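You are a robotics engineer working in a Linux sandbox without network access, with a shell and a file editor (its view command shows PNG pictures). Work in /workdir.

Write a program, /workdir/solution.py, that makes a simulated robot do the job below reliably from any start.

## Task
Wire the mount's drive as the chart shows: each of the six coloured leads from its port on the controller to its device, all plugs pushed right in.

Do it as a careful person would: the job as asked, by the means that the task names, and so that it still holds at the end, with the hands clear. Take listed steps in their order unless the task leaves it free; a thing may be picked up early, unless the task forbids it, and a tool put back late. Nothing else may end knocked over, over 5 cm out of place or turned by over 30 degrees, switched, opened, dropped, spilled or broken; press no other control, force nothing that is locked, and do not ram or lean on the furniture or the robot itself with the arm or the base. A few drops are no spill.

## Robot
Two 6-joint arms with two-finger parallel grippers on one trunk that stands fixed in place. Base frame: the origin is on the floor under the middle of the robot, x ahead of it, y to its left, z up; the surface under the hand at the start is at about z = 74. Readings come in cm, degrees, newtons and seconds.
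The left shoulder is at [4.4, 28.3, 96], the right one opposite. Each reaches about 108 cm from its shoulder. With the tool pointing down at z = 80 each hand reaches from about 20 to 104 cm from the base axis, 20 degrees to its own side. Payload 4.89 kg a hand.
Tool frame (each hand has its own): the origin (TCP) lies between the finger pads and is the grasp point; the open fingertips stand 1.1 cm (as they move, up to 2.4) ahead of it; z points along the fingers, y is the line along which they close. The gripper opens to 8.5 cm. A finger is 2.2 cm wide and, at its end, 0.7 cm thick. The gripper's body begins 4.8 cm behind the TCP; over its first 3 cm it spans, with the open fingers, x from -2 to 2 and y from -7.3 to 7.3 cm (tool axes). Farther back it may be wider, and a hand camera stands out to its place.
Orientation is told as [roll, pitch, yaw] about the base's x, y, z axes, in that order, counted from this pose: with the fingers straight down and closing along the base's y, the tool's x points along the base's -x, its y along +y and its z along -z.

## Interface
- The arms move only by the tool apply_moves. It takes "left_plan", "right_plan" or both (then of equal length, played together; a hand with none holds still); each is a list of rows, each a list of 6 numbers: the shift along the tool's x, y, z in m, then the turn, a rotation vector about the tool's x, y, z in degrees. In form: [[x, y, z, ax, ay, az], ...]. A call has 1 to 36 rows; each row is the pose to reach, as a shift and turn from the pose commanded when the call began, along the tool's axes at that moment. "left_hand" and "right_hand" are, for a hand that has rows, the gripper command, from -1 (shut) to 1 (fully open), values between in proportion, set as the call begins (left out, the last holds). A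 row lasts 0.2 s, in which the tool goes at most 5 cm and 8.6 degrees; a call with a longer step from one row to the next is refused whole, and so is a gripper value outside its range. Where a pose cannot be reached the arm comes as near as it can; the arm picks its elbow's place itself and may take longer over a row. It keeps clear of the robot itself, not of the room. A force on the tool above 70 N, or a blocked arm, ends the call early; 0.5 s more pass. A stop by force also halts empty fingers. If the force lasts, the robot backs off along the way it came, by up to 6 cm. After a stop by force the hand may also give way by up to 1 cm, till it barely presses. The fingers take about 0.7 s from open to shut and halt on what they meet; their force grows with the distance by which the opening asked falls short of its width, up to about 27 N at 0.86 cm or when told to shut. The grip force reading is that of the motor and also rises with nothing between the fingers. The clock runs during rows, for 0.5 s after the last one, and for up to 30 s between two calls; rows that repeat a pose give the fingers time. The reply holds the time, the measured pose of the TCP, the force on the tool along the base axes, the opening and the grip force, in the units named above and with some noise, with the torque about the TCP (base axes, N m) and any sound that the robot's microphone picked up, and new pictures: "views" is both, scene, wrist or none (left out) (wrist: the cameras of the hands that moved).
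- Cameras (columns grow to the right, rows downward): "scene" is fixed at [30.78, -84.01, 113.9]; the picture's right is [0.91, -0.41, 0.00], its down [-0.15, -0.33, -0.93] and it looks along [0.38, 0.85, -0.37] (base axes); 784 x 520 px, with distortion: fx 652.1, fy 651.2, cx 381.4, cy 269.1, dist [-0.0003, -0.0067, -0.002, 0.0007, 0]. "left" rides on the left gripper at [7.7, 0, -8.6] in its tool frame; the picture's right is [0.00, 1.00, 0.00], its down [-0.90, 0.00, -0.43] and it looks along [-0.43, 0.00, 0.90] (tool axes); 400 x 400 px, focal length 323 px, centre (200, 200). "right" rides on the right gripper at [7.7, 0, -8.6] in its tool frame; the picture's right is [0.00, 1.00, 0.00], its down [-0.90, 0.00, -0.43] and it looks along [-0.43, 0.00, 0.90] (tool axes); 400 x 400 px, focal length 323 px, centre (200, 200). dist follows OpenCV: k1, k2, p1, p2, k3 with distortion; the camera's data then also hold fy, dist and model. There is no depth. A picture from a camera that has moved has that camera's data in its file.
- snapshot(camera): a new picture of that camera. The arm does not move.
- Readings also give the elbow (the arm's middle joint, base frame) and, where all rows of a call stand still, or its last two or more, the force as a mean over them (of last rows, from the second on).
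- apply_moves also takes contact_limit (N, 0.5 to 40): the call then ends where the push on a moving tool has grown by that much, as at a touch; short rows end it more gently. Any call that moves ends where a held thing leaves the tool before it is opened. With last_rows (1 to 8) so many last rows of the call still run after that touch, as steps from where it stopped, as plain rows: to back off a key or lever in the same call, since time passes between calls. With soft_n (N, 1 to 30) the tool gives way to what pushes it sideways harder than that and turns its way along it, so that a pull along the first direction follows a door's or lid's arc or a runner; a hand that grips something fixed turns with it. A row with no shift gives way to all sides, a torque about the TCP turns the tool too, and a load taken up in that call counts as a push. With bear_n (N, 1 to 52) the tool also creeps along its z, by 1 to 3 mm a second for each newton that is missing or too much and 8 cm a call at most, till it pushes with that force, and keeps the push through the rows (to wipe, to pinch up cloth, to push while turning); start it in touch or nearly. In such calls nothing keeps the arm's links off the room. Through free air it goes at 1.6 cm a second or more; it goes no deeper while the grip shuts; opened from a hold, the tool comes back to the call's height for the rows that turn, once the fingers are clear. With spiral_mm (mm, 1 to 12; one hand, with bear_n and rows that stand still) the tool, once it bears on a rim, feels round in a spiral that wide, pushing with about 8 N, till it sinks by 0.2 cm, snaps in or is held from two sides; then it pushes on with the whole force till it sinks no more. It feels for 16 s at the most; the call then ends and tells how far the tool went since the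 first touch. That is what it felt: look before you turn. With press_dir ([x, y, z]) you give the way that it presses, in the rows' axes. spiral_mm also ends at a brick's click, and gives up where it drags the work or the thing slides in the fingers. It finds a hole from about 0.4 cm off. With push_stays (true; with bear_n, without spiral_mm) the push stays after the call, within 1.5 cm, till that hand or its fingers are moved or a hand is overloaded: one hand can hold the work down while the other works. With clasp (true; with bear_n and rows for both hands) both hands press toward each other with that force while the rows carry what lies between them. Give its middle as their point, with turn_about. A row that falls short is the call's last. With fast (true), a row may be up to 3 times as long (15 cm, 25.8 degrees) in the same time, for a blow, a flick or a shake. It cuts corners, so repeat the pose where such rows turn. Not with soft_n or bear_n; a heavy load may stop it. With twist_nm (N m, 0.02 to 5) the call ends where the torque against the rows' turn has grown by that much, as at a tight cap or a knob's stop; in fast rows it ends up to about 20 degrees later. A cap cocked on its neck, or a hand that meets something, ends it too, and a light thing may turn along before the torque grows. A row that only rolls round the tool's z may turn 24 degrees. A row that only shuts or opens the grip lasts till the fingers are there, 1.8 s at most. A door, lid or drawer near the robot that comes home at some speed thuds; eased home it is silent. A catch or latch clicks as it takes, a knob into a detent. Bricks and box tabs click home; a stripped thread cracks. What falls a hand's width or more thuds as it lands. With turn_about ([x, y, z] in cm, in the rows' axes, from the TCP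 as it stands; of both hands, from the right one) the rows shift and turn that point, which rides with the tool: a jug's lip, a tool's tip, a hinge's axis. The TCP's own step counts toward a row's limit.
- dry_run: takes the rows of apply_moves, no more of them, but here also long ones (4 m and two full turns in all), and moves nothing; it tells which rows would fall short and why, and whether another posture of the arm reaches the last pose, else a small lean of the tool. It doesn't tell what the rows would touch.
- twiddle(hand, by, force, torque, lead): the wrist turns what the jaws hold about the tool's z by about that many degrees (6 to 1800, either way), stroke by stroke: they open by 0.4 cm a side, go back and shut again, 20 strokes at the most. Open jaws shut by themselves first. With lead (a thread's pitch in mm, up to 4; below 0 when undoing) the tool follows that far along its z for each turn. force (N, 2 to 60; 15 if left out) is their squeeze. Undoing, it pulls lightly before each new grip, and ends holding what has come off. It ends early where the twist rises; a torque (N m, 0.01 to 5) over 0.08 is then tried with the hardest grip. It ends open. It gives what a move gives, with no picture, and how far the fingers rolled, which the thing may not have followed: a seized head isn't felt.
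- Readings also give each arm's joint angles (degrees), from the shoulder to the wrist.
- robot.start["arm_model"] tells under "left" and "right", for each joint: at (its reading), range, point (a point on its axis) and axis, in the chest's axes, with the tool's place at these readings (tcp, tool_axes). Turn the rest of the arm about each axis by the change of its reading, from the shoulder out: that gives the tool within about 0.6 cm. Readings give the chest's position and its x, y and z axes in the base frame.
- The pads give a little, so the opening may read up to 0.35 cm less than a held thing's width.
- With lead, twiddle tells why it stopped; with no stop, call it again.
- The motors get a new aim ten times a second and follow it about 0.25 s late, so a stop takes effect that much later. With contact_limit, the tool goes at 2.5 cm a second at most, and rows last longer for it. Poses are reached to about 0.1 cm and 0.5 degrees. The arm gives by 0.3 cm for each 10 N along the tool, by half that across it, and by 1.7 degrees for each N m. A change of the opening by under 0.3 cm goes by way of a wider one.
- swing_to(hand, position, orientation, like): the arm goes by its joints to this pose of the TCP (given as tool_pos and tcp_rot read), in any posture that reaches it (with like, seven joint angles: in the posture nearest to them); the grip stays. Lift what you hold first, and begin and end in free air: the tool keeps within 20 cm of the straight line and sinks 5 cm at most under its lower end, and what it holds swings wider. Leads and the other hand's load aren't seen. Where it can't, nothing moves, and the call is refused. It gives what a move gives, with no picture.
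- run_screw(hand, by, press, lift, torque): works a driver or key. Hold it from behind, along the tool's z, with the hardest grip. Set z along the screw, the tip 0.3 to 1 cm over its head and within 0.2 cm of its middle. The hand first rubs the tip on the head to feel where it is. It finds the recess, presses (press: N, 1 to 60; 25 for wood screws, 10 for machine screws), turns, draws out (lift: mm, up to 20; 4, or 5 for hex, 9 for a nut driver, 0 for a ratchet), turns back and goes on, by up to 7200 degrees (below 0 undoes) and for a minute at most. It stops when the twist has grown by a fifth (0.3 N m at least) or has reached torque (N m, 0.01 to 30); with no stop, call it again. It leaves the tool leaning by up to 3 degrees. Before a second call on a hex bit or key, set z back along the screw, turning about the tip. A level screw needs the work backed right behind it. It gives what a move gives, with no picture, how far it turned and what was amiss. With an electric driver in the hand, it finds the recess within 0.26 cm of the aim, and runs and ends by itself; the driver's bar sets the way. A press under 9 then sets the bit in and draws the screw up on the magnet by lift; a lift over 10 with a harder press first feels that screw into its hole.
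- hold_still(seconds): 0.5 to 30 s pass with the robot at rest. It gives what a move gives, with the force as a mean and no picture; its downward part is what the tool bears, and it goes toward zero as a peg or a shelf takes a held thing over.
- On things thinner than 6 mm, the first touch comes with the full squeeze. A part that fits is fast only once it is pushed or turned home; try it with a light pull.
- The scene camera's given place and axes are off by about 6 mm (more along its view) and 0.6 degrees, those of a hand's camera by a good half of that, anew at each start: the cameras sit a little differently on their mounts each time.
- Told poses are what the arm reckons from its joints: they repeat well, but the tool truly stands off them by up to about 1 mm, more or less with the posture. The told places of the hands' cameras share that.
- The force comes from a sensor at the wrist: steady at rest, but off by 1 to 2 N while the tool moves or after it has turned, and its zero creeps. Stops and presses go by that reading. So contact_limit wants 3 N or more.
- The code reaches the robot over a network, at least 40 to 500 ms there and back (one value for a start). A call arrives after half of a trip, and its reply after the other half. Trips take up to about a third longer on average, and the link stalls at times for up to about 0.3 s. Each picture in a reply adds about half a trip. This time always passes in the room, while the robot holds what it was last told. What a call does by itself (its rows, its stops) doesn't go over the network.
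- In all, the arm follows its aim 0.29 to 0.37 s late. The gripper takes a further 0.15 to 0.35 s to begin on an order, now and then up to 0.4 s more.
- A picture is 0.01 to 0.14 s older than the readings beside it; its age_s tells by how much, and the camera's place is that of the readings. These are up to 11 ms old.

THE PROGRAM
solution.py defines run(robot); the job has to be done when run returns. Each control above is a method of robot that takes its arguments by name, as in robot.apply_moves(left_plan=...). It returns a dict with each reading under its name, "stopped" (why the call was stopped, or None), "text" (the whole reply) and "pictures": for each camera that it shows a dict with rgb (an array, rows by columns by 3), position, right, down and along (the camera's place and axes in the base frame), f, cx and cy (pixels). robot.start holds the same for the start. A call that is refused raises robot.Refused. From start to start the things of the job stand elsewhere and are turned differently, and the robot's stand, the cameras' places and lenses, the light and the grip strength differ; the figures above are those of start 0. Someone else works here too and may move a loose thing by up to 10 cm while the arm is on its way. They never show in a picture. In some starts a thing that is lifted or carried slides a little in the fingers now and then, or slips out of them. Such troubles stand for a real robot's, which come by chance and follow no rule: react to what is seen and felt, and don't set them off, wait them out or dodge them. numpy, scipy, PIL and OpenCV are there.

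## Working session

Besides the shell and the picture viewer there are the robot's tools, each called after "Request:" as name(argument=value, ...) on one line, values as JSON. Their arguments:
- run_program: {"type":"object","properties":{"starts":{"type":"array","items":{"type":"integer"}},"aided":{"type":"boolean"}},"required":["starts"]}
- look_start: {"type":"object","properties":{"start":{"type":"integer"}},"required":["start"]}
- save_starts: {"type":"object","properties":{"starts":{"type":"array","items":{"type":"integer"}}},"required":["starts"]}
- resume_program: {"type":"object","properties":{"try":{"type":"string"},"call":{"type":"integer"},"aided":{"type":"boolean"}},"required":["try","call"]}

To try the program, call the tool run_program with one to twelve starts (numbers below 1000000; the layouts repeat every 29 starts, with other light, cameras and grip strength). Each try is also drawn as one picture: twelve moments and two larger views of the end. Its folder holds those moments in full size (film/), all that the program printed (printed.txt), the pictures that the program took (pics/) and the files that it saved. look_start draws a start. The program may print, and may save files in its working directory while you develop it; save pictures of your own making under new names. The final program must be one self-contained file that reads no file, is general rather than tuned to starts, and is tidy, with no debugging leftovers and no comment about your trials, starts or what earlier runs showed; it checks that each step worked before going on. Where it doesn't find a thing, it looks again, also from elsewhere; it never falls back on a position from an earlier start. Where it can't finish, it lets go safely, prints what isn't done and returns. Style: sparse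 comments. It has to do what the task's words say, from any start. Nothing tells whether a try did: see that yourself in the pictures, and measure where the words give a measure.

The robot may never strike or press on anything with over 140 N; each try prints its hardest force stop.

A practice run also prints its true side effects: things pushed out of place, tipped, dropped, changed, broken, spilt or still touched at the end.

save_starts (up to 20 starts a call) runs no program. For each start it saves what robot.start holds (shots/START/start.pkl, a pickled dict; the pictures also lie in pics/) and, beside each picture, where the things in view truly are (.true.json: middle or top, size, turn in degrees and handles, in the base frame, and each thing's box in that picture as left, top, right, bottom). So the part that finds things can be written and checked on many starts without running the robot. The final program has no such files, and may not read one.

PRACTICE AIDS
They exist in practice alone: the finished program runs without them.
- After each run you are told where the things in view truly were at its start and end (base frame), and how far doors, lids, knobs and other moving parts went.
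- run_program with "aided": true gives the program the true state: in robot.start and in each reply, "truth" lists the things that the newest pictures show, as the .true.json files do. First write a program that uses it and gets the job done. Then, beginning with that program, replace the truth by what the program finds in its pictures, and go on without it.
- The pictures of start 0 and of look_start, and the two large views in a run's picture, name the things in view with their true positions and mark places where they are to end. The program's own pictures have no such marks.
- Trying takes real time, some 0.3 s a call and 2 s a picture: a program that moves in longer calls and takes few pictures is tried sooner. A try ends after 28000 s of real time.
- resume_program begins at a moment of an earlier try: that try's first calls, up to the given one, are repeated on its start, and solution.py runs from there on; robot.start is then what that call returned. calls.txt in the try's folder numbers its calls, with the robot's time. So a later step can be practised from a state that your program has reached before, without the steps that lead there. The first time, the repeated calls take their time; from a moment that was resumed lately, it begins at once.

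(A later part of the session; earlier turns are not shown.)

```bash
cd /workdir && sed -n 1,420p src/e_job.py
```

```text
# ---------------------------------------------------------------- the job

ROUNDS = 75
RIGHT_IN = 0.15
ON_CABLE, ON_PLUG = (0.12, 0.6), (1.28, 1.66)

# Leads wait side by side in lanes, behind the loops of those that are plugged in.
LANES = (-43.5, -31, -18.5, -6, 6, 18.5, 31, 43.5)
LANE_FRONT, LANE_BACK = -19, -42
# The hand's course in laying a cable down: ahead of its goal and above it, in hanging lengths.
LAYING = np.array([(1.08, 0, 1.02), (0.62, 0, 0.8), (0.28, 0, 0.46), (0.04, 0, 0.04)])


def raised(tool):
    """The pose straight above, at a height that clears all plugs and cables."""
    return Pose([*tool.p[:2], max(tool.p[2], TABLE + 11)], tool.R)


def grip_on(plug):
    """The tool pose for holding a plug; the hand leans back to stay clear of the boxes."""
    forward = plug.R[:, 0]
    R = euler(0, np.clip(-np.degrees(np.arcsin(forward[2])), -25, 25) - 12, heading(forward)) @ DOWN
    return Pose(plug.p - 0.15 * forward - 2.1 * R[:, 2], R)


def between_pads(plug):
    """A plug's pose in the tool frame once the pads have centred and squared it."""
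    forward = unit(plug.R[:, 0] * [1, 0, 1])
    return Pose(plug.p * [1, 0, 1], np.c_[forward, [0, 1, 0], np.cross(forward, [0, 1, 0])])


class Job:
    def __init__(self, robot):
        self.arms = Arms(robot)
        self.rail = None
        self.rails = {}
        self.seated = set()
        self.hand, self.surveys = "left", 0
        self.attempts, self.failures, self.layings = Counter(), Counter(), Counter()
        self.chance = np.random.default_rng(0)

    def locate_rail(self, x, z, tilt):
        views = []
        for y in (10, -5, -20):
            views += self.arms.move({hand: Pose([x, y + 22 * SIDE[hand], z], euler(0, -tilt, 0) @ DOWN)
                                     for hand in HANDS}, opening=8.5, look=True)
        self.rail, quality = find_rail(views)
        debug("rough", self.rail.p, heading(self.rail.R[:, 0]), quality)
        if quality < 0.45:
            raise Trouble("the controller and the devices were not found")

    def calibrate(self, shift):
        looks = ((33, 50, 0, 0), (23, 50, 0, 0), (27, 58, 24, 0), (28, 50, 20, 30), (28, 50, -12, 25),
                 (27, 58, -24, 0), (28, 50, -20, -30), (28, 50, 12, -25), (26, 68, 0, 0), (27, 36, 0, 0))
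        views = []
        for look in looks:
            views += self.arms.move({hand: self.rail @ aim(np.array([3, 20 * SIDE[hand] + shift, 6]), *look)
                                     for hand in HANDS}, settle=3, opening=8.5, look=True)
        for hand in HANDS:
            self.arms.mounts[hand] = fit_mount([v for v in views if v.hand == hand])

    def locate_sockets(self, shift):
        views = []
        for y, tilt in ((15, 58), (7, 45), (0, 62), (-7, 45), (-15, 58)):
            views += self.arms.move({hand: self.rail @ aim(np.array([0, 20 * SIDE[hand] + y + shift, 4]), 19, tilt)
                                     for hand in HANDS}, settle=3, look=True)
        # Each arm reckons its pose a little differently, so each keeps its own rail.
        self.rails = {hand: fit_rail([v for v in views if v.hand == hand], self.rail) for hand in HANDS}
        self.rail = Pose(np.mean([r.p for r in self.rails.values()], 0),
                         euler(yaw=np.mean([heading(r.R[:, 0]) for r in self.rails.values()])))

    def get_bearings(self):
        for x, z, tilt, shift in ((58, 103, 22, 0), (54, 106, 20, 2), (62, 103, 28, -2), (48, 103, 15, 4)):
            try:
                self.locate_rail(x, z, tilt)
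                self.calibrate(shift)
                self.locate_sockets(shift)
                return
            except Trouble as trouble:
                print(f"Looking again: {trouble}.")
        raise Trouble("the sockets were not found from any place")

    def survey(self):
        """The leads as they lie now. No two surveys in a row look from the same places."""
        self.surveys += 1
        views = []
        for k, y in enumerate(np.linspace(-24, 24, 9)[::SIDE[self.hand]], self.surveys):
            x, z, pitch = ((-21, 33, 2), (-33, 34, 14), (-44, 32, 2))[k % 3]
            R = euler(0, pitch, 0) @ DOWN
            views += self.arms.move({hand: self.rail @ Pose([x, 24 * SIDE[hand] + y, z] - R @ NOMINAL_MOUNT.p, R)
                                     for hand in HANDS}, opening=8.5, look=True)
        for y in sorted(self.seated):
            body = self.seat(self.hand, y).out(corners((-1, 0, 1), (0,), (0,)))
            shares = np.fmax.reduce([view.shows(SOCKETS[y], body) for view in views], 1)
            if (shares < 0.3).sum() > 2 * (shares > 0.3).sum():
                debug("gone", y, shares.ravel())
                self.seated.remove(y)
        return Scene(views, self.rail, (-50, -56), (0, 56), 0.25)

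    def inspect(self):
        """Looks along all sockets and notes which hold their plug right in."""
        views = []
        for y in (15, 9, 3, -3, -9, -15):
            views += self.arms.move({hand: self.rail @ aim(np.array([0, 19 * SIDE[hand] + y, SOCKET_Z]), 21, 34)
                                     for hand in HANDS}, opening=8.5, look=True)
        self.seated = set()
        for y, colour in SOCKETS.items():
            hand = HANDS[y < 0]
            seat = self.seat(hand, y)
            near = [v for v in views if v.hand == hand and abs(seat.into(v.camera.p)[1]) < 9]
            debug("inspect", colour, y, min(gap_at(near, colour, seat), 9.), gap_at.support)
            if gap_at(near, colour, seat) < RIGHT_IN:
                self.seated.add(y)

    def park(self, *hands):
        self.arms.move({hand: [raised(self.arms.pose(hand)), Pose([52, 48 * SIDE[hand], 100], DOWN)] for hand in hands})

    def work_with(self, hand):
        self.hand = hand
        self.park(HANDS[hand == "left"])

    def seat(self, hand, y):
        return self.rails[hand] @ Pose([-BODY[0], y, SOCKET_Z])

    def at_socket(self, plug, y):
        x, across, z = self.rail.into(plug.pose.p) - [-BODY[0], y, SOCKET_Z]
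        return x > -2.5 and abs(across) < 1.5 and abs(z) < 1.3

    def clearance(self, tool, opening):
        """How far the gripper is above the rail, its boxes and the plugs in them."""
        x, y, z = self.rail.into(tool.out(gripper_points(opening))).T
        on_plug = (x > -3.8) & (abs(y[:, None] - list(self.seated)) < 0.8).any(1)
        return min(z - np.select([abs(y) > 40, x > 1, x > -0.2, on_plug, x > -1.2],
                                 [-np.inf, 10.5, 7.8, SOCKET_Z + BODY[2], BOARD_Z + 0.1], -np.inf))

    def can_take(self, hand, tool, opening):
        return (reach_left(hand, tool) > 1 and abs(wrist_turn(hand, tool)) < 165
                and abs(heading(-tool.R[:, 0])) < 165 and self.clearance(tool, opening) > 0)

    def grip_for(self, hand, scene, plug):
        """The best tool pose for taking a plug, and how crowded the fingers' places are."""
        tool = grip_on(plug.pose)
        lowest = tool.out(finger_parts(1.6)[0])[:, 2].min()
        best = None, np.inf
        for floor, penalty in ((TABLE + 0.15, 0), (TABLE + 0.5, 0.15)):
            higher = tool.shifted(UP * max(floor - lowest, 0))
            limit = max(floor, lowest)
            cost = penalty + scene.crowding(plug.colour, plug.pose, limit if limit > TABLE + 0.45 else 0, BODY[1])
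            if cost < best[1] and self.can_take(hand, higher, 2.4):
                best = higher, cost
        return best

    def hand_for(self, *places):
        return max(HANDS, key=lambda hand: min(reach_left(hand, Pose(p, DOWN)) for p in places))

    def loose_plugs(self, scene, colour):
        sockets = set(LEADS[colour].sockets)
        return [plug for plug in scene.plugs[colour]
                if not any(self.at_socket(plug, y) for y in sockets & self.seated)][:len(sockets - self.seated)]

    def anchors(self, scene, colour):
        """The sockets that hold a plug of this lead, right in or not."""
        return [y for y in LEADS[colour].sockets
                if y in self.seated or any(self.at_socket(plug, y) for plug in scene.plugs[colour][:2])]

    def course(self, scene, colour):
        """A lead's cable from a loose end, as far as it can be followed."""
        paths = [scene.cable(plug) for plug in self.loose_plugs(scene, colour)]
        for y in self.seated & set(LEADS[colour].sockets):
            if not paths:
                path = scene.cable(Plug(colour, self.seat(self.hand, y)))
                paths = [np.vstack([path, *[path[-1:]] * (CABLE_LENGTH - len(path))])[::-1]]
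        return max(paths, key=len, default=np.zeros((0, 3)))

    def next_plug(self, scene, colour):
        """The plug of a lead to do next, and its socket. One that is not seen is sought in that."""
        right, left = sorted(LEADS[colour].sockets)
        free = [y for y in (left, right) if y not in self.seated]
        plugs = self.loose_plugs(scene, colour) or [Plug(colour, self.seat(self.hand, free[0]))]
        for plug, y in itertools.product(plugs, free):
            if self.at_socket(plug, y) or len(free) == 1:
                return plug, y
        # The left leg of the lead's U goes to the left socket, so that no loop forms, and the
        # first plug moves away from the second, so that its cable does not cover that.
        options = []
        for plug in plugs:
            y, outward = (left, 1) if bends_left(np.vstack([plug.pose.p, scene.cable(plug)])) else (right, -1)
            spread = outward * (y - self.rail.into(plug.pose.p)[1]) - 6
            crowded = max(scene.crowding(colour, plug.pose, 0, BODY[1]) - 0.3, 0)
            options.append((max(spread, -3 * spread) + 200 * crowded, plug, y))
        return min(options, key=lambda option: option[0])[1:]

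    def lies_ready(self, scene, colour, paths):
        """Whether a lead lies by itself behind the loops, with its plugs free and facing forward."""
        plugs = [plug.pose for plug in self.loose_plugs(scene, colour)]
        gaps = [norm(paths[colour][:, None, :2] - paths[other][:, :2]).min() for other in paths if other != colour]
        return (len(plugs) == 2 and all(gap > 0.7 for gap in gaps)
                and all(self.rail.into(plug.p)[0] < LANE_FRONT and plug.R[0, 0] > 0
                        and scene.crowding(colour, plug, 0, BODY[1]) < 0.5 for plug in plugs))

    def plan_laying(self, scene, must_move=None):
        """The first step of the cheapest way to have all loose leads lie ready, each near its
        sockets: a colour and a lane, or None if nothing needs moving."""
        paths = {colour: self.course(scene, colour) for colour in COLOURS if not self.anchors(scene, colour)}
        paths = {colour: path for colour, path in paths.items() if len(path) > 5}
        staying, moving, in_lane = {}, {}, {}
        for colour, path in paths.items():
            x, y, _ = self.rail.into(scene.points[colour]).T
            home = np.mean(LEADS[colour].sockets)
            staying[colour] = ((y.mean() - home) / 10) ** 2 if self.lies_ready(scene, colour, paths) else 45
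            staying[colour] += 1000 * (colour == must_move)
            for lane in LANES:
                tops = self.lifted(middle_of(path), 23), self.lifted(self.rail.out([0, lane, 0]), 23)
                too_far = min(reach_left(self.hand_for(*tops), Pose(p, DOWN)) for p in tops) < 3
                moving[colour, lane] = 4 + 9 * self.layings[colour] + ((lane - home) / 10) ** 2 + 100 * too_far
                in_lane[colour, lane] = 12 * min(np.sum((x < LANE_FRONT) & (abs(y - lane) < 6)) / 20, 1)
        in_way = {(a, b): scene.hindrance(a, paths[a], paths[b]) for a, b in itertools.permutations(paths, 2)}

        @lru_cache(None)
        def cheapest(unmoved, lanes):
            options = [(sum(staying[colour] for colour in unmoved), None)]
            for colour, lane in itertools.product(sorted(unmoved), sorted(lanes)):
                others = unmoved - {colour}
                cost = moving[colour, lane] + sum(in_lane[other, lane] + in_way[other, colour] for other in others)
                options.append((cost + cheapest(others, lanes - {lane})[0], (colour, lane)))
            return min(options, key=lambda option: option[0])

        u, l, seq = frozenset(paths), frozenset(LANES), []  # DEV
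        while cheapest(u, l)[1]: c, y = cheapest(u, l)[1]; seq.append(f"{c}>{y}"); u, l = u - {c}, l - {y}  # DEV
        debug("plan", cheapest(frozenset(paths), frozenset(LANES))[0], *seq, {c[0]: round(v, 1) for c, v in staying.items()}, {a[0] + b[0]: round(v, 1) for (a, b), v in in_way.items() if v > 0.1})
        return cheapest(frozenset(paths), frozenset(LANES))[1]

    def holds(self, scene, colour, path, best):
        """Places to take a cable by, near its point number best and clear of other leads, the
        best first: each point's number, and a level pose there with x along the path."""
        others = np.vstack([self.course(scene, other) for other in COLOURS if other != colour])
        options = []
        for k in 2 + np.flatnonzero(norm(path[2:-1] - path[1:-2])):
            hold = Pose(path[k], euler(yaw=heading(path[k + 1] - path[k - 1])))
            hidden = 1.3 - norm((others - hold.p)[:, :2]).min(initial=1.3)
            luck = 0.3 * self.failures[colour] * self.chance.random()
            cost = 3 * scene.crowding(colour, hold, 0, 0.6) + 5 * hidden + 0.1 * abs(k - best) ** 1.5 + luck
            options.append((cost, k, hold))
        return [option[1:] for option in sorted(options)]

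    def lifted(self, point, length):
        """Where a cable that is taken at point goes up to, so that this length of it hangs free."""
        x, y, _ = self.rail.into(point)
        return self.rail.out([min(x + 0.4 * length, -14), y, length + 2])

    def lay(self, colour, hold, goal, hanging, anchor=None, tether=0):
        """Takes a cable at hold, lifts it till its end hangs free and lays it so that the held
        point comes to goal, keeping within tether of anchor. hanging: from goal to where the
        plugs are to lie. Gives False if no hand can do that."""
        length = norm(hanging)
        top = self.lifted(hold.p, length)
        course = Pose(goal.p, euler(yaw=heading(hanging))).out(length * LAYING + [3, 0, 0])
        course = np.vstack([hold.p + 2 * UP, top, [*course[0, :2], top[2]], course, goal.p])
        if anchor is not None:
            course = anchor + unit(course - anchor) * np.minimum(norm(course - anchor), tether)[:, None]
        course = np.vstack([[*hold.p[:2], max(hold.p[2] - 0.9, TABLE + 0.05)], course]) + fingertip(1) * UP
        options = []
        for hand, flip in itertools.product(HANDS, (0, 180)):
            tools = [Pose(p, (hold if k < 3 else goal).R @ euler(yaw=flip) @ DOWN) for k, p in enumerate(course)]
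            turns = [wrist_turn(hand, tool) for tool in tools]
            if np.ptp(turns) < 175 and all(self.can_take(hand, tool, 2.0) for tool in tools):
                strain = 0.1 * max(map(abs, turns)) - min(reach_left(hand, tool) for tool in tools)
                options.append((strain, hand, tools))
        if not options:
            return False
        _, hand, tools = min(options, key=lambda option: option[0])
        debug("lay", colour, hand, self.rail.into([hold.p, goal.p]).round(1).tolist(), round(heading(-tools[0].R[:, 0])), round(heading(-tools[-1].R[:, 0])), length)
        self.work_with(hand)
        self.take(hand, tools[0], 2.0, ON_CABLE)
        for path in tools[1:3], tools[3:4], tools[4:]:
            self.arms.ease(hand, path, 1.5, settle=2)
            if self.arms.opening(hand) < ON_CABLE[0] or self.arms.now["stopped"]:
                debug("cable", self.arms.opening(hand))
                self.put_back(hand, tools[1])
                raise Trouble(f"the {colour} lead slipped or caught")
        self.let_go(hand)
        return True

    def lay_in_lane(self, scene, colour, lane):
        """Lays a lead down by its middle; further tries take it beside that, to part its plugs."""
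        path, best = self.course(scene, colour), CABLE_LENGTH // 2 - self.layings[colour] % 3
        self.layings[colour] += 1
        yaws = (-90, 90) if bends_left(path) else (90, -90)
        for (k, hold), yaw in itertools.product(self.holds(scene, colour, path, best), yaws):
            goal = self.rail @ Pose([LANE_BACK, lane, 0.4], euler(yaw=yaw))
            if self.lay(colour, hold, goal, (max(k, CABLE_LENGTH - k) + 4) * self.rail.R[:, 0]):
                return
        raise Trouble(f"the {colour} lead is out of reach")

    def lay_end(self, scene, colour):
        """Lays the loose end of a lead that has one plug in where there is most room for it."""
        taken = min(self.anchors(scene, colour), key=lambda y: y not in self.seated)
        empty, = set(LEADS[colour].sockets) - {taken}
        anchor, side = self.seat(self.hand, taken).out([-SLEEVE_END, 0, 0]), np.sign(empty - taken)
        goals = [self.rail @ Pose([x, taken + side * y, 0.4], euler(yaw=180 + side * yaw))
                 for x, y, yaw in itertools.product(range(-34, -9, 2), range(-8, 24, 2), (50, 75, 100))]
        for k, hold in self.holds(scene, colour, self.course(scene, colour)[:24], 4):
            plugs, behind = np.array([goal.out([[-k - SLEEVE_END, 0, 0], [5, 0, 0]]) for goal in goals]).swapaxes(0, 1)
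            slack = CABLE_LENGTH - k - 10 - norm(behind - anchor)
            x, y, _ = self.rail.into(plugs).T
            costs = (np.maximum(4.5 - scene.room(colour, plugs), 0) + np.maximum(-slack, 0.1 * slack)
                     + np.maximum(x + 12, 0) + 0.03 * abs(y - empty) + 0.03 * abs(x + 24))
            goal = goals[np.argmin(costs + 0.2 * self.failures[colour] * self.chance.random(len(goals)))]
            if self.lay(colour, hold, goal, -(k + 4) * goal.R[:, 0], anchor, CABLE_LENGTH - k - 3):
                return
        raise Trouble(f"the {colour} lead cannot be laid free")

    def look_closely(self, hand, place):
        yaw, views = heading(self.rail.R[:, 0]), []
        above = Pose(place + [4.4, 0, 11.5], euler(0, -5, yaw) @ DOWN)
        for tool in aim(place, 20, 35, yaw - 45), aim(place, 22, 45, yaw), aim(place, 20, 35, yaw + 45), above:
            tool = tool.shifted(UP * max(1.5 - self.clearance(tool, 8.5), 0))
            views += self.arms.move({hand: tool}, opening=8.5, look=True)
        middle = self.rails[hand].into(place)
        return Scene(views, self.rails[hand], middle - 7, middle + 7, 0.15)

    def measure(self, scene, plug):
        """A plug's exact pose, from a close look."""
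        starts = [p.pose for p in scene.plugs[plug.colour] if norm(p.pose.p - plug.pose.p) < 1.5] or [plug.pose]
        fits = [fit_plug(scene.views, plug.colour, starts[0].rolled(roll), (0.5, 0.5, 0.5, 25, 20, 15))
                for roll in (0, 90)]
        debug("measure", plug.colour, *[f"{self.rail.into(p.p)} {Rotation.from_matrix(p.R).as_euler('xyz', degrees=True).round(1)} {q:.2f}" for p, q in fits])
        pose, support = max(fits, key=lambda fit: fit[1])
        if support < 0.45:
            raise Trouble(f"the {plug.colour} plug does not show where it was")
        if pose.p[2] < TABLE + 0.88 and abs(pose.R[2, 0]) < 0.07:
            pose = Pose([*pose.p[:2], scene.rail.p[2] + BODY[2]], euler(yaw=heading(pose.R[:, 0])))
        return Plug(plug.colour, pose)

    def take(self, hand, tool, opening, widths):
        """Brings the fingers down round something and shuts them on it."""
        self.arms.move({hand: [raised(tool), tool.shifted(4 * UP)]}, opening=opening, settle=1)
        self.arms.move({hand: tool}, step=0.5, settle=1, contact_limit=6)
        if norm(self.arms.pose(hand).p - tool.p) > 0.3:
            self.rise(hand)
            raise Trouble("the fingers met something on their way down")
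        self.arms.nudge(hand, opening=0)
        debug("take", self.arms.opening(hand))
        if not widths[0] < self.arms.opening(hand) < widths[1]:
            self.let_go(hand)
            raise Trouble("the fingers got no proper hold")

    def rise(self, hand, **options):
        return self.arms.move({hand: raised(self.arms.pose(hand))}, step=2, **options)

    def let_go(self, hand, **options):
        self.arms.nudge(hand, opening=max(2.3, self.arms.opening(hand) + 0.6))
        return self.rise(hand, **options)

    def put_back(self, hand, tool):
        """Takes what the hand still holds toward a pose, lowers it there and lets go."""
        if self.arms.opening(hand) > ON_CABLE[0] and norm(self.arms.pose(hand).p - tool.p) > 1:
            self.arms.ease(hand, [raised(self.arms.pose(hand)), raised(tool)], 2.5)
            here = self.arms.pose(hand)
            self.arms.ease(hand, [Pose([*here.p[:2], tool.p[2]], here.R)], 2.5)
        self.let_go(hand)

    def held_now(self, view, colour, held):
        """The plug's pose in the hand, corrected if the view shows that it has slid."""
        seen, support = fit_plug([view], colour, view.tool @ held, (0.15, 0.05, 0.25, 0, 5, 2), 0.6)
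        seen = between_pads(view.tool.inverse() @ seen)
        slide = norm(view.project(seen.p, view.mount) - view.project(held.p, view.mount))
        debug("held", self.arms.opening(view.hand), held.p, held.into(seen.p), turn_vector(held.R.T @ seen.R)[1], slide, support)
        if support < 0.35:
            raise Trouble(f"the {colour} plug does not sit well in the fingers")
        return seen if slide > 2.5 else held

    def pick(self, hand, plug, tool):
        """Takes the plug at this pose and gives its pose in the hand."""
        self.take(hand, tool, 2.4, ON_PLUG)
        return between_pads(self.arms.pose(hand).inverse() @ plug)

    def carry(self, hand, goal):
        start = self.arms.pose(hand)
        path = [raised(start), raised(goal), goal] if norm(goal.p - start.p) > 3 else [goal]
        view, = self.arms.ease(hand, path, 2.5, look=True)
        if self.arms.opening(hand) < ON_PLUG[0]:
            raise Trouble("the plug slipped out of the fingers")
        if norm(self.arms.pose(hand).p - goal.p) > 0.5:
            raise Trouble("the lead caught on its way")
        return view

    def push(self, hand, held, seat, tip):
        """Pushes the plug along the socket's axis; gives whether it snapped home and the gap left."""
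        ahead, rest = seat.R[:, 0], self.arms.force(hand)
        snapped = False
        for _ in range(14):
            self.arms.nudge(hand, 0.3 * ahead)
            gap = -seat.into(self.arms.pose(hand).out(held.p))[0]
            force = (rest - self.arms.force(hand)) @ ahead
            snapped |= "snap" in str(self.arms.now.get("heard"))
            enough = 12 if snapped else 8 if gap > tip - 0.3 else 22
            if force > enough or gap < -0.5 or self.arms.opening(hand) < ON_PLUG[0]:
                break
        debug("push", snapped, gap - tip * (not snapped), rest - self.arms.force(hand))
        for _ in range(2):
            load = self.arms.force(hand) - rest
            if norm(load) > 3:
                self.arms.nudge(hand, 0.033 * load)
        return snapped, gap

    def plug_in(self, hand, colour, y, held):
        seat, tip = self.seat(hand, y), LEADS[colour].tip

        def tool(gap, dy=0.0, dz=0.0):
            return seat @ Pose([-gap, dy, dz]) @ held.inverse()

        view = self.carry(hand, tool(tip + 1))
        for dy, dz in ((0, 0), (0, 0.17), (0, -0.17), (0, 0.34), (0, -0.34), (0.15, 0), (-0.15, 0)):
            held = self.held_now(view, colour, held)
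            self.arms.place(hand, tool(tip + 0.35, dy, dz))
            snapped, gap = self.push(hand, held, seat, tip)
            if snapped or gap < tip - 0.6:
                return
            view, = self.arms.nudge(hand, -0.9 * seat.R[:, 0], look=True)
```

```bash
cd /workdir && sed -n 420,522p src/e_job.py; cat src/z_dev.py; cat src/c_leads.py
```

```text
            view, = self.arms.nudge(hand, -0.9 * seat.R[:, 0], look=True)
        raise Trouble(f"the {colour} plug did not go in")

    def connect(self, survey, plug, y):
        """Gets a plug into the socket at y; gives the views that should show it there."""
        colour = plug.colour
        hand = self.hand_for(plug.pose.p, self.rail.out([-6, y, SOCKET_Z]))
        self.work_with(hand)
        scene = self.look_closely(hand, plug.pose.p)
        if self.at_socket(plug, y) and gap_at(scene.views, colour, self.seat(hand, y)) < RIGHT_IN:
            return scene.views
        plug = self.measure(scene, plug)
        tool, crowding = self.grip_for(hand, scene, plug)
        debug("crowding", crowding)
        if crowding > 0.5 + 0.2 * self.failures[colour]:
            self.free(survey, colour)
        held = self.pick(hand, plug.pose, tool)
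        if len(LEADS[colour].rim) == 2 and self.arms.opening(hand) < BODY[1] + BODY[2]:
            debug("   ! on its side")
            self.let_go(hand)
            self.free(survey, colour)
        try:
            self.plug_in(hand, colour, y, held)
        except Trouble:
            self.put_back(hand, tool.shifted(0.2 * UP))
            raise
        return self.let_go(hand, look=True)

    def free(self, scene, colour):
        """Lays a lead anew because its plug cannot be taken, and gives this attempt up."""
        self.attempts[colour] = 0
        if self.anchors(scene, colour):
            self.lay_end(scene, colour)
        elif step := self.plan_laying(scene, colour):
            self.lay_in_lane(scene, *step)
        raise Trouble(f"the {colour} plug did not lie free")

    def next_lead(self, scene):
        """A lead that is begun comes first, then the innermost; one that keeps failing waits."""
        def cost(colour):
            aside = min((abs(self.rail.into(plug.pose.p)[1]) for plug in scene.plugs[colour]), default=100)
            return self.failures[colour] // 3 - 1.5 * bool(self.anchors(scene, colour)) + aside / 100
        return min((colour for y, colour in SOCKETS.items() if y not in self.seated), key=cost)

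    def advance(self, scene, colour):
        """Gets one more plug of a lead right in."""
        self.attempts[colour] += 1
        if self.attempts[colour] > 2:
            self.free(scene, colour)
        plug, y = self.next_plug(scene, colour)
        views = self.connect(scene, plug, y)
        debug("seated", colour, y, min(gap_at(views, colour, self.seat(self.hand, y)), 9.), gap_at.support)
        if gap_at(views, colour, self.seat(self.hand, y)) > RIGHT_IN:
            raise Trouble(f"the {colour} plug is not right in")
        self.seated.add(y)
        self.attempts[colour] = self.failures[colour] = 0

    def wire(self):
        for _ in range(ROUNDS):
            scene = self.survey()
            colour = self.next_lead(scene)
            try:
                if step := not self.anchors(scene, colour) and self.plan_laying(scene):
                    colour, lane = step
                    self.lay_in_lane(scene, colour, lane)
                else:
                    self.advance(scene, colour)
            except Trouble as trouble:
                debug("TROUBLE", trouble)
                print(f"Trying anew: {trouble}.")
                self.failures[colour] += 1
            if len(self.seated) == len(SOCKETS):
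                self.inspect()
            if len(self.seated) == len(SOCKETS):
                return
        self.inspect()

    def withdraw(self):
        for hand in HANDS:
            if self.arms.opening(hand) < ON_PLUG[1]:
                here = self.arms.pose(hand)
                self.put_back(hand, Pose([*here.p[:2], TABLE + 4], here.R))
        self.park(*HANDS)

    def report(self):
        for colour, lead in LEADS.items():
            for y, name, kind in zip(lead.sockets, lead.names, ("port", "device")):
                if y not in self.seated:
                    print(f"Not done: the {colour} lead is not plugged into the {kind} {name}.")
        print(f"{len(self.seated)} of {len(SOCKETS)} plugs are right in.")


def run(robot):
    job = Job(robot)
    try:
        job.get_bearings()
        job.wire()
    except Trouble as trouble:
        print(f"Giving up: {trouble}.")
    finally:
        with suppress(Trouble):
            job.withdraw()
        job.report()


import pickle, sys, time, traceback, resource
np.set_printoptions(precision=2, suppress=True, linewidth=250, legacy="1.25")
cv2.setNumThreads(1)
_N = [-1]
def debug(*a):
    s = " ".join(f"{x:.3f}" if isinstance(x, (float, np.floating)) else str(x) for x in a)
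    if _N[0] >= 0:
        with open("log.txt", "a") as f: f.write(f"[{_N[0]}] " + s + "\n")
    else: print(s)
def _keep(tag, r, k):
    q = dict(r); q["pictures"] = {c: dict(p, rgb=cv2.imencode(".png", p["rgb"])[1]) for c, p in r.get("pictures", {}).items()}
    q["args"] = k; q["wall"] = time.time()
    _N[0] += 1
    with open("log.pkl", "ab") as f: pickle.dump([(tag, q)], f)
class _Rec:
    def __init__(s, r):
        s.r, s.start, s.Refused = r, r.start, r.Refused
        _keep("start", r.start, {})
    def __getattr__(s, name):
        def f(**k):
            tag = "/".join([q.name for q in traceback.extract_stack()[:-1] if q.name not in ("play", "move", "nudge")][-2:])
            r = getattr(s.r, name)(**k)
            _keep(tag, r, k)
            if r.get("stopped") or r.get("heard") not in (None, "snap") or "out of reach" in r["text"]:
                debug("   !", tag, str(r.get("stopped")).split(";")[0].replace("the force on the tool changed by as much as was asked", "FORCE"), r.get("heard"), [l[:100] for l in r["text"].split("\n") if "out of reach" in l])
            return r
        return f
_run = run
def run(robot):
    t0, c0 = time.time(), time.process_time()
    try:
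        _run(_Rec(robot))
    except Exception:
        debug(traceback.format_exc()); print(traceback.format_exc()[-200:])
    finally:
        debug("real", time.time() - t0, "cpu", time.process_time() - c0, "MB", resource.getrusage(0).ru_maxrss // 1000)

_print = print
def print(s):
    if not s.startswith("Trying"): _print(s)
# ---------------------------------------------------------------- leads and plugs

Plug = namedtuple("Plug", "colour pose")


class Scene:
    """The leads within a box on the rail's frame, carved from several views.

    For each colour: points on its cable and plugs, a plan of how surely it lies at each place,
    the rough poses of what look like its plugs, the likeliest first, and points on their metal.
    """

    def __init__(self, views, rail, low, high, step):
        self.views, self.rail, self.low, self.step = views, rail, np.array(low[:2]), step
        xs, ys = np.arange(low[0], min(high[0], -0.2), step), np.arange(low[1], high[1], step)
        zs = np.arange(-0.3, 6.3, 0.25)
        cells = rail.out(grid(xs, ys, 0))
        self.points, self.plans, self.plugs, self.tips = {}, {}, {}, {}
        for colour, solid in zip(COLOURS, self.carve(xs, ys, zs)):
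            self.plans[colour] = solid.max(0)
            filled = self.plans[colour] > 0.45
            labels, _ = ndimage.label(filled, np.ones((3, 3)))
            filled &= np.bincount(labels.ravel())[labels] * step ** 2 > 0.25
            weights = solid[:, filled] ** 3
            self.points[colour] = cells[filled] + np.outer(zs @ weights / weights.sum(0), UP)
            layers = np.array([cv2.GaussianBlur(layer, (0, 0), 0.5 / step)[filled] for layer in solid])
            bulk = ndimage.gaussian_filter1d(layers, 2, 0, mode="constant")
            places = cells[filled] + np.outer(np.maximum(zs[bulk.argmax(0)], BODY[2]), UP)
            bulk, found = bulk.max(0), []
            while len(found) < 4 and (bulk > 0.38).any():
                pose, score = self.match_plug(colour, places[bulk.argmax()])
                found.append((score * bulk.max(), pose))
                bulk[(abs(pose.into(places)[:, :2] + [0.3, 0]) < [2.8, 1.3]).all(1)] = 0
            found.sort(key=lambda f: -f[0])
            self.found = getattr(self, "found", []) + [(colour,) + f for f in found]  # DEV
            self.plugs[colour] = [Plug(colour, pose) for score, pose in found if score > 0.28]
            length, width = LEADS[colour].tip, LEADS[colour].rim[0]
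            tip = corners(BODY[0] + np.arange(0, length, step), np.arange(step / 2 - width, width, step), (0,))
            self.tips[colour] = [plug.pose.out(tip) for plug in self.plugs[colour][:2]]

    def carve(self, xs, ys, zs):
        """For each colour in turn, how well the views agree that it fills each cell."""
        shape = (len(zs), len(xs), len(ys))
        sums, hull = np.zeros((2, *shape, 4), np.uint16), np.full(shape, 255, np.uint8)
        for view in self.views:
            valid = view.before(self.rail)
            masks = [view.colours[colour] * valid for colour in COLOURS]
            anything = cv2.dilate(np.where(valid, np.max(list(view.colours.values()), 0), 255), np.ones((3, 3)))
            first, second = cv2.merge(masks[:4]), cv2.merge(masks[4:] + [np.uint8(255 * valid), anything])
            lens = np.array([[view.f, 0, view.middle[0]], [0, view.f, view.middle[1]], [0, 0, 1]])
            frame = view.camera.inverse() @ self.rail
            a, b = np.searchsorted(ys, frame.inverse().p[1] + [-25, 25])
            for k, z in enumerate(zs if b > a else []):
                plane = lens @ np.c_[frame.R[:, 1::-1] * self.step, frame.out([xs[0], ys[a], z])]
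                warp = dict(M=plane, dsize=(b - a, len(xs)), flags=cv2.INTER_LINEAR | cv2.WARP_INVERSE_MAP)
                rest = cv2.warpPerspective(second, borderValue=(0, 0, 0, 255), **warp)
                sums[0, k, :, a:b] += cv2.warpPerspective(first, **warp)
                sums[1, k, :, a:b] += rest
                hull[k, :, a:b] = np.minimum(hull[k, :, a:b], rest[..., 3])
        seen = sums[1, ..., 2].astype(np.float32)
        weight = np.where(seen > 500, np.minimum(hull / np.float32(160), 1) / (seen + 60), 0)
        for n in range(len(COLOURS)):
            yield sums[n // 4, ..., n % 4] * weight

    def match_plug(self, colour, near):
        """The level pose near a point that looks most like a plug with its cable, and how much."""
        body, tail = corners((-1, 0, 1), (-0.5, 0, 0.5), (0,)), corners((-2, -2.5, -3, -3.5), (0,), (0,))
        beside = np.vstack([corners((-1, 0, 1), (-1.4, 1.4), (0,)), corners((-2.8,), (-0.8, 0.8), (0,)),
                            corners((2.6,), (-0.5, 0.5), (0,)), corners((3, 3.5), (0,), (0,))])
        steps = np.arange(-45, 46) / 10
        shares = np.array([view.shows(colour, near + grid(steps, steps, 0)) for view in self.views])
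        mean = np.nansum(shares, 0) / np.maximum(np.isfinite(shares).sum(0), 1)
        least = np.nan_to_num(np.fmin.reduce(shares))
        turns = np.array([euler(yaw=yaw) for yaw in range(0, 360, 6)])
        shifts = corners(*[np.arange(-0.6, 0.7, 0.2)] * 2, (0,))
        probes = (np.vstack([body, tail, beside]) @ turns.transpose(0, 2, 1))[:, None] + shifts[:, None]
        probes = np.rint(10 * probes[..., :2] + 45).astype(int) @ [len(steps), 1]
        body, tail, beside = np.split(probes, [len(body), len(body) + len(tail)], -1)
        scores = (mean[body].mean(-1) * (0.4 + 0.6 * mean[tail].mean(-1))
                  - 0.5 * least[beside].mean(-1) - 0.3 * mean[beside].mean(-1))
        a, b = divmod(scores.argmax(), len(shifts))
        return Pose(near + shifts[b], turns[a]), scores.max()

    def cable(self, plug):
        """Points 1 cm apart along a plug's cable: the smoothest course that keeps to its colour."""
        plan = np.minimum(self.plans[plug.colour], 0.8) ** 2 + 0.2 * np.max(list(self.plans.values()), 0) ** 2
        plan = cv2.GaussianBlur(plan, (0, 0), 0.2 / self.step)
        start = self.rail.inverse() @ plug.pose
        paths = start.out([[[-SLEEVE_END, 0, 0]]])[..., :2]
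        angles, scores = np.radians([heading(-start.R[:, 0])]), np.zeros(1)
        bends = np.radians(np.arange(-48, 49, 8))
        for _ in range(CABLE_LENGTH - 2):
            parents = np.repeat(np.arange(len(paths)), len(bends))
            angles, scores = (angles[:, None] + bends).ravel(), (scores[:, None] - 0.8 * bends ** 2).ravel()
            ends = paths[parents, -1] + np.c_[np.cos(angles), np.sin(angles)]
            fresh = (norm(paths[parents, :-1] - ends[:, None]) > 0.6).all(1)
            scores += fresh * ndimage.map_coordinates(plan, ((ends - self.low) / self.step).T, order=1)
            order = np.argsort(-scores)
            kinds = np.rint(np.c_[ends / 0.3, angles / 0.25]) @ [1e6, 1e3, 1]
            keep = order[np.sort(np.unique(kinds[order], return_index=True)[1])[:150]]
            paths = np.concatenate([paths[parents[keep]], ends[keep, None]], 1)
            angles, scores = angles[keep], scores[keep]
        path = self.rail.out(np.pad(paths[0], ((0, 0), (0, 1))))
        distance, nearest = KDTree(self.points[plug.colour][:, :2]).query(path[:, :2])
        count = 1 + np.flatnonzero(distance < 0.5).max(initial=-1)
        return np.c_[path[:count, :2], ndimage.median_filter(self.points[plug.colour][nearest[:count], 2], 5)]

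    def crowding(self, colour, pose, floor, width):
        """How much of the leads (cm2) lies higher than floor where the fingers would close on a
        plug or cable of this half width."""
        level, area = Pose(pose.p, euler(yaw=heading(pose.R[:, 0]))), 0.0
        for other in COLOURS:
            points = np.vstack([self.points[other], *self.tips[other]])
            x, y, z = level.into(points[points[:, 2] > floor]).T
            inside = (np.clip((1.7 - abs(x + 0.15 + 0.2 * z)) / 0.4, 0, 1)
                      * np.clip((width + 1.8 - abs(y)) / 0.7, 0, 1))
            area += inside[(other != colour) | (abs(y) > width + 0.3 + 2 * self.step)].sum()
        return area * self.step ** 2

    def hindrance(self, colour, own, path):
        """How much a lead, whose cable is own, hinders lifting the cable path by its middle. It may
        lie near that middle, or on top; where its bend lies on top, it is likely to be carried off."""
        fine = np.linspace(path[:-1], path[1:], 4, endpoint=False).reshape(-1, 3)
        shares = np.array([view.shows(colour, fine) for view in self.views])
        covered = (np.sum(shares > 0.7, 0) / np.maximum(np.isfinite(shares).sum(0), 1)) ** 2
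        from_bend = KDTree(own).query(fine)[1] - CABLE_LENGTH / 2
        gap = norm(self.points[colour] - middle_of(path)).min()
        return covered @ (1 + 7 * np.exp(-(from_bend / 9) ** 2)) / max(covered.sum(), 0.8) + 2 * max(1.5 - gap, 0)

    def room(self, colour, places):
        """How far each place is from the other leads, seen from above."""
        others = np.vstack([points for other, points in self.points.items() if other != colour])
        return KDTree(others[:, :2]).query(np.asarray(places)[..., :2])[0]


def middle_of(path):
    return path[min(CABLE_LENGTH // 2, len(path) - 1)]


def bends_left(path):
    """Whether a cable runs round to the left, seen from above."""
    x, y, _ = (path - path[0]).T
    return x[:-1] @ y[1:] > y[:-1] @ x[1:]


def plug_outline(view, pose, colour):
    """Points on the outline of a plug's body and sleeve (plug's frame), their pixels and normals."""
    eye = pose.into(view.camera.p)
    inner = corners((-1, 1), (-1, 1), (-1, 1)) * (BODY - ROUNDING)
    ring = inner[cv2.convexHull(view.project(pose.out(inner)).astype(np.float32), returnPoints=False).ravel()]
    planes = unit(np.cross(np.roll(ring, -1, 0) - ring, ring - eye))
    knots = np.array([np.r_[ring[(k + end) % len(ring)], planes[k]] for k in range(len(ring)) for end in (0, 1)])
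    knots = np.vstack([knots, knots[:1]])
    run = np.r_[0, np.cumsum(norm(np.cross(np.diff(knots[:, :3] + ROUNDING * knots[:, 3:], axis=0), unit(eye))))]
    samples = np.array([np.interp(np.arange(0, run[-1], 0.07), run, column) for column in knots.T]).T
    outward = unit(samples[:, 3:])
    points = samples[:, :3] + ROUNDING * outward
    across = unit(np.cross([1, 0, 0], eye))
    # The sleeve breaks the outline, and so does a white plug's tip, which is as pale as its body.
    broken = (outward[:, 0] < -0.05) & (abs(points @ across) < 0.48)
    broken |= (outward[:, 0] > 0.05) & (abs(points @ across) < 0.65) & (colour == "white")
    sleeve = np.array([[-x, 0, 0] + side * radius * across for side in (1, -1)
                       for x, radius in np.linspace((BODY[0], 0.46), (SLEEVE_END - 0.1, 0.34), 8)])
    sleeve = sleeve[((sleeve - eye) @ planes.T).max(1) > ROUNDING + 0.08]
    points = np.vstack([points[~broken], sleeve])
    outward = np.vstack([outward[~broken], np.outer(np.sign(sleeve @ across), across)])
    pixels = view.project(pose.out(points))
    return points, pixels, unit(view.project(pose.out(points + 0.01 * outward)) - pixels)


def plug_edges(view, colour, pose, reach, front):
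    """Outline points, where an edge shows within reach of each, the normals and the edges' weights."""
    points, pixels, normals = plug_outline(view, pose, colour)
    scale = view.f / view.camera.into(pose.p)[2]
    steps = np.arange(-int(2 * reach * scale) - 8, int(2 * reach * scale) + 9) / 2
    lines = (pixels[:, None] + steps[:, None] * normals[:, None]).astype(np.float32)
    rgb, own, clear = (cv2.remap(image.astype(np.float32), lines, None, cv2.INTER_LINEAR)
                       for image in (view.rgb, view.colours[colour] / np.float32(255), view.clear))
    slope = norm(ndimage.gaussian_filter1d(rgb, 1.6, 1, order=1)) / (rgb.mean((1, 2))[:, None] + 20)
    ends = ndimage.uniform_filter1d(own, 5, 1)
    ends = np.clip(ends[:, 2:-10] - ends[:, 10:-2], 0, 1) * (clear[:, 6:-6] > 0.99)
    strength = np.sqrt(slope[:, 6:-6]) * ends
    best = 1 + strength[:, 1:-1].argmax(1)
    offsets = np.array([steps[6] + peak(s, k) / 2 for s, k in zip(strength, best)])
    weights = np.clip(ends[np.arange(len(best)), best] / 0.5, 0, 1)
    shown = (clear[:, len(steps) // 2] > 0.99) & (points[:, 0] < front)
    return points[shown], (pixels + normals * offsets[:, None])[shown], normals[shown], weights[shown]


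def fit_plug(views, colour, start, slack, reach=0.5, front=np.inf):
    """The pose whose outline fits the views best, and the share of that outline that shows.
    slack: how far it is likely to lie from start, along and about the plug's axes.
    front: the outline counts up to this x."""
    def pose(x):
        return start @ Pose((x[:6] * slack)[:3], turn((x[:6] * slack)[3:]))

    def errors(x):
        at = pose(x)
        return 0.3 * x[6] + np.concatenate([((view.project(at.out(points)) - found) * normals).sum(1)
                                            for view, (points, found, normals, _) in zip(views, edges)])

    x = np.zeros(7)
    for reach, scale in ((reach, 3), (0.7 * reach, 2), (0.25, 1), (0.15, 0.7), (0.15, 0.7)):
        edges = [plug_edges(view, colour, pose(x), reach, front) for view in views]
        weights = np.concatenate([edge[3] for edge in edges])
        if weights.sum() < 5:
            return start, 0.0
        for _ in range(4):
            error = errors(x)
            slopes = np.array([errors(x + step) - error for step in 0.01 * np.eye(7)]) / 0.01
            pull = slopes * weights / (scale ** 2 + error ** 2) / 6
            x -= np.linalg.solve(pull @ slopes.T + np.eye(7), pull @ error + x)
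    fit_plug.x = x  # DEV
    return pose(x), float(np.mean(weights * (abs(errors(x)) < 1.3)))


def gap_at(views, colour, seat):
    """How far a plug stands out of its seat; inf if none shows there. The box mirrors its front."""
    fits = [fit_plug(views, colour, seat @ Pose([-gap, 0, 0]), (0.5, 0.08, 0.02, 0, 1, 1.5), 0.3, 0.6)
            for gap in (0, 0.5, 1)]
    pose, support = max(fits, key=lambda fit: fit[1])
    gap_at.support = support  # DEV
    return -seat.into(pose.p)[0] if support > 0.55 else np.inf
```

```bash
cd /workdir && cat dev/tool.py dev/ed.py dev/nat.sh dev/lg.sh dev/stats.py dev/tv.py; ls runs | tail -50; ls runs/015_start116 runs/015_start116/film; cat start0/pics/000_scene.true.json 2>/dev/null | head -50; ls shots | head
```

```text
from lg import *
import solution as S, re, time
from solution import *
from builtins import print
PAL=np.array([(0,0,255),(0,220,220),(255,80,0),(0,200,0),(255,255,255),(255,0,180)])
def setup(run):
    L=load(run)
    cal=[r for t,r in L if t.endswith('calibrate')][-10:]
    old=S.debug;S.debug=lambda *a:None
    try:
        M,RL=pickle.load(open(f'/workdir/runs/{run}/cal.pkl','rb'))
    except Exception:
        M={h:fit_mount([View(r,h,NOMINAL_MOUNT) for r in cal]) for h in HANDS}
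        txt=open(f'/workdir/runs/{run}/log.txt').read()
        rough=Pose(np.array(re.search(r'rail left \[(.*?)\]',txt).group(1).split(),float))
        RL={h:fit_rail([View(r,h,M[h]) for t,r in L if t.endswith('locate_sockets')],rough) for h in HANDS}
        pickle.dump((M,RL),open(f'/workdir/runs/{run}/cal.pkl','wb'))
    S.debug=old
    return L,M,RL
def vw(L,M,ks): return [View(L[k][1],h,M[h]) for k in ks for h in HANDS if h in L[k][1]['pictures']]
def maskim(v): return np.ascontiguousarray(np.where(v.clear[...,None],np.einsum('khw,kc->hwc',np.array(list(v.colours.values()))/255,PAL).clip(0,255),v.rgb[...,::-1]).astype(np.uint8))
def topview(sc,k=7):
    im=np.zeros((52*k,112*k,3),np.uint8)+50
    def px(p): q=sc.rail.into(p);return (int((56-q[1])*k),int((1-q[0])*k))
    al=[(p[2],c,p) for c in range(6) for p in sc.points[COLOURS[c]]]
    for z,c,p in sorted(al,key=lambda a:a[0]): cv2.circle(im,px(p),1,[int(x) for x in PAL[c]*(1 if z>74.5 else .6)],-1)
    for p in sum(sc.plugs.values(),[]):
        cv2.polylines(im,[np.array([px(q) for q in p.pose.out([[-1.4,.8,0],[1.4,.8,0],[2.6,0,0],[1.4,-.8,0],[-1.4,-.8,0]])])],True,(0,0,0) ,1)
    for c in COLOURS:
        if sc.plugs[c]:
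            P=sc.cable(sc.plugs[c][0])
            for i,q in enumerate(P): cv2.circle(im,px(q),3 if i==19 else 1,(0,0,0) if i!=19 else (255,255,0),-1)
    return im
def truth(r):
    out=[]
    for t in r.get('truth',[]):
        if 'plug' in t['name']:
            c=t['name'].split()[0];R=euler(yaw=t['yaw']+90)
            out.append((c,Pose(np.array(t['centre'])-R[:,0]*(LEADS[c].tip-1)/2,R),t))
    return out
def crop(v,pose,colour=None,k=4,r=50,mask=False):
    im=maskim(v) if mask else (255*(v.rgb[...,::-1]/255)**.7).astype(np.uint8)
    c=v.project(pose.p)
    A=np.array([[k,0,k*(r-c[0])],[0,k,k*(r-c[1])]])
    o=cv2.warpAffine(np.ascontiguousarray(im),A,(2*r*k,2*r*k),flags=cv2.INTER_CUBIC)
    P=corners((-1,1),(-1,1),(-1,1))*BODY
    q=(v.project(pose.out(P))-c+r)*k
    for i,j in itertools.combinations(range(8),2):
        if (P[i]!=P[j]).sum()==1: cv2.line(o,tuple(q[i].astype(int)),tuple(q[j].astype(int)),(0,255,0) if colour!='green' else (0,0,255),1)
    if colour:
        q=(v.project(pose.out([[1.4+LEADS[colour].tip,0,0],[-2.4,0,0]]))-c+r)*k
        for a in q: cv2.circle(o,tuple(a.astype(int)),2,(255,0,255),-1)
    return o
def groups(L,tag):
    ks=[k for k,(t,r) in enumerate(L) if t.endswith(tag) and r.get('pictures')]
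    return [list(g) for g in np.split(ks,np.where(np.diff(ks)>1)[0]+1)] if ks else []
def timing(L):
    from collections import defaultdict
    T=defaultdict(lambda:np.zeros(4))
    for (t0,a),(t,b) in zip(L[1:],L[2:]):
        if 't' in a and 't' in b: T[t]+=[1,b['wall']-a['wall'],b['t']-a['t'],len(b['pictures'])]
    for t,v in T.items():print(t,v.round())
class FakeArms:
    def __getattr__(s,n):
        if n=='opening': return lambda h:0.4
        if n=='pose': return lambda h:s.last
        def f(*a,**k):
            if n=='move':
                p=list(a[0].values())[0];s.last=p[-1] if isinstance(p,list) else p
        return f
    last=Pose([50,0,100],DOWN)
def fakejob(L,RL,seated=()):
    class R: start=L[0][1];Refused=KeyError
    j=Job(R);j.rails=RL;j.rail=RL['left'];j.seated=set(seated);j.arms=FakeArms();return j
import re
def sub(f, a, b, n=1):
    s=open(f).read(); assert s.count(a)>=1, (f,a)
    assert n!=1 or s.count(a)==1,(f,a,s.count(a))
    open(f,'w').write(s.replace(a,b))
def method(f,name,new):
    s=open(f).read()
    m=re.search(r'^    def %s\(.*?(?=\n    def |\n\n\w|\Z)'%name,s,re.S|re.M); assert m,name
    tail=s[m.end():]
    open(f,'w').write(s[:m.start()]+new.strip('\n')+'\n'+tail)
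A,B,C,D,E=['/workdir/src/'+n+'.py' for n in ('a_head','b_view','c_leads','d_arms','e_job')]
for d in /workdir/runs/$1_*; do echo "== $(basename $d) lays $(grep -c '] lay ' $d/log.txt) faults $(grep -c FAULT $d/log.txt) $(tail -1 $d/log.txt | cut -d' ' -f2-)"; grep "TROUBLE\|gone\|Error\|  ! \|push False" $d/log.txt | grep -v "None snap\|FAULT\|/drop\|TROUBLE the lead slipped$" | sed 's/TROUBLE the //; s/  */ /g; s/stopped in row//; s/None \[\]//; s/ plug did not lie//' | cut -c1-${2:-75} | tr '\n' ' '; echo; done
grep -v "None snap\|\] take\|\] held\|\] push\|inspect\|crowding 0.0\|mount\|\] rail\|rough\|lead slipped$" /workdir/runs/$1/log.txt | sed "s/{'[a-z]': [^}]*}//; s/\(measure [a-z]* \[[^]]*\] \[[^]]*\] [0-9.]*\).*\] /\1 /; s/  */ /g" | awk -F'[][]' -v a=${2:-0} -v b=${3:-9999} '$2>=a && $2<=b' | cut -c1-130
import sys,glob,re,numpy as np
from collections import defaultdict
np.set_printoptions(precision=2,suppress=True,linewidth=200)
D=defaultdict(list)
for pre in sys.argv[1:]:
  for f in glob.glob(f'/workdir/runs/{pre}_*/log.txt'):
    run=f.split('/')[-2].replace('_start','/')
    for l in open(f):
        w=l.split()
        if len(w)<2: continue
        tag=run+w[0];n=[float(x) for x in re.findall(r'-?\d+\.?\d*',l.split(']',1)[-1])]
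        if w[1]=='measure': D['measure'].append((max(n[6],n[13]),tag+w[2][0]));D['pitch'].append((n[4],tag));D['yaw'].append((n[5],tag))
        if w[1]=='held': D['held sup'].append((n[-1],tag));D['slide'].append((n[-2],tag));D['opening'].append((n[0],tag))
        if w[1]=='seated': D['seated sup'].append((n[-1],tag+w[2][0]));D['seated x'].append((n[1],tag+w[2][0]))
        if w[1]=='inspect': D['insp sup'].append((n[-1],run+w[2][0]));D['insp x'].append((n[1],run+w[2][0]))
        if w[1]=='crowding' and n: D['crowd'].append((n[0],tag))
        if w[1]=='push': D['push F'].append((n[1],tag));D['push side'].append((np.hypot(n[2],n[3]),tag));D['gap'].append((n[0],tag))
        if w[1]=='mount': D['matches'].append((n[6],run));D['pad err'].append((n[8],run))
        if w[1]=='rough': D['rough'].append((n[-1],run))
        if w[1]=='rail': D['rims'].append((n[9],run));D['rim err'].append((n[10],run))
for k,v in D.items():
    v.sort();print(k,len(v),'med %.2f'%v[len(v)//2][0],'| low',*['%.2f %s'%a for a in v[:3]],'| high',*['%.2f %s'%a for a in v[-3:]])
from tool import *
import os;H=int(os.environ.get('H',50));ims=[];lab=[]
for a in sys.argv[1:]:
    run,ks=a.split(':');L,M,RL=setup(run);G=[g[i:i+9] for g in groups(L,"survey") for i in range(0,len(g),9)]
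    for k in ([g[0] for g in G] if ks=='all' else map(int,ks.split(','))):
        g=[g for g in G if g[0]<=k][-1]
        t0=time.time();sc=Scene(vw(L,M,g),RL['left'],(-50,-56),(0,56),.25);ims.append(topview(sc,6)[:H*6]);print(' '.join(f'{c[0]}{s:.2f}' for c,s,p in sc.found),round(time.time()-t0,1)) if os.environ.get('V') else 0;lab.append(f'{run} {g[0]}-{g[-1]}')
mont(ims,2 if len(ims)<7 else 3,'../v/b.png',1,lab)
009_start21
009_start24
009_start3
009_start4
009_start5
009_start9
010_start10
010_start17
010_start21
010_start24
010_start5
010_start9
011_start1
012_start13
012_start17
012_start2
012_start21
012_start24
012_start28
012_start29
012_start4
012_start5
012_start9
013_start0
013_start11
013_start14
013_start15
013_start16
013_start6
013_start7
013_start8
014_start15
014_start18
014_start20
014_start22
014_start23
014_start25
014_start26
014_start27
014_start7
015_start116
015_start117
015_start119
015_start122
015_start124
015_start126
015_start127
015_start128
015_start130
015_start135
runs/015_start116:
cal.pkl
calls.txt
film
film.png
log.pkl
log.txt
pics
printed.txt
solution.py

runs/015_start116/film:
00_0s.png
01_47s.png
02_99s.png
03_200s.png
04_339s.png
05_480s.png
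06_780s.png
07_1030s.png
08_1278s.png
09_1582s.png
10_1846s.png
11_2173s.png
0
1
10
11
12
13
14
15
16
17
```

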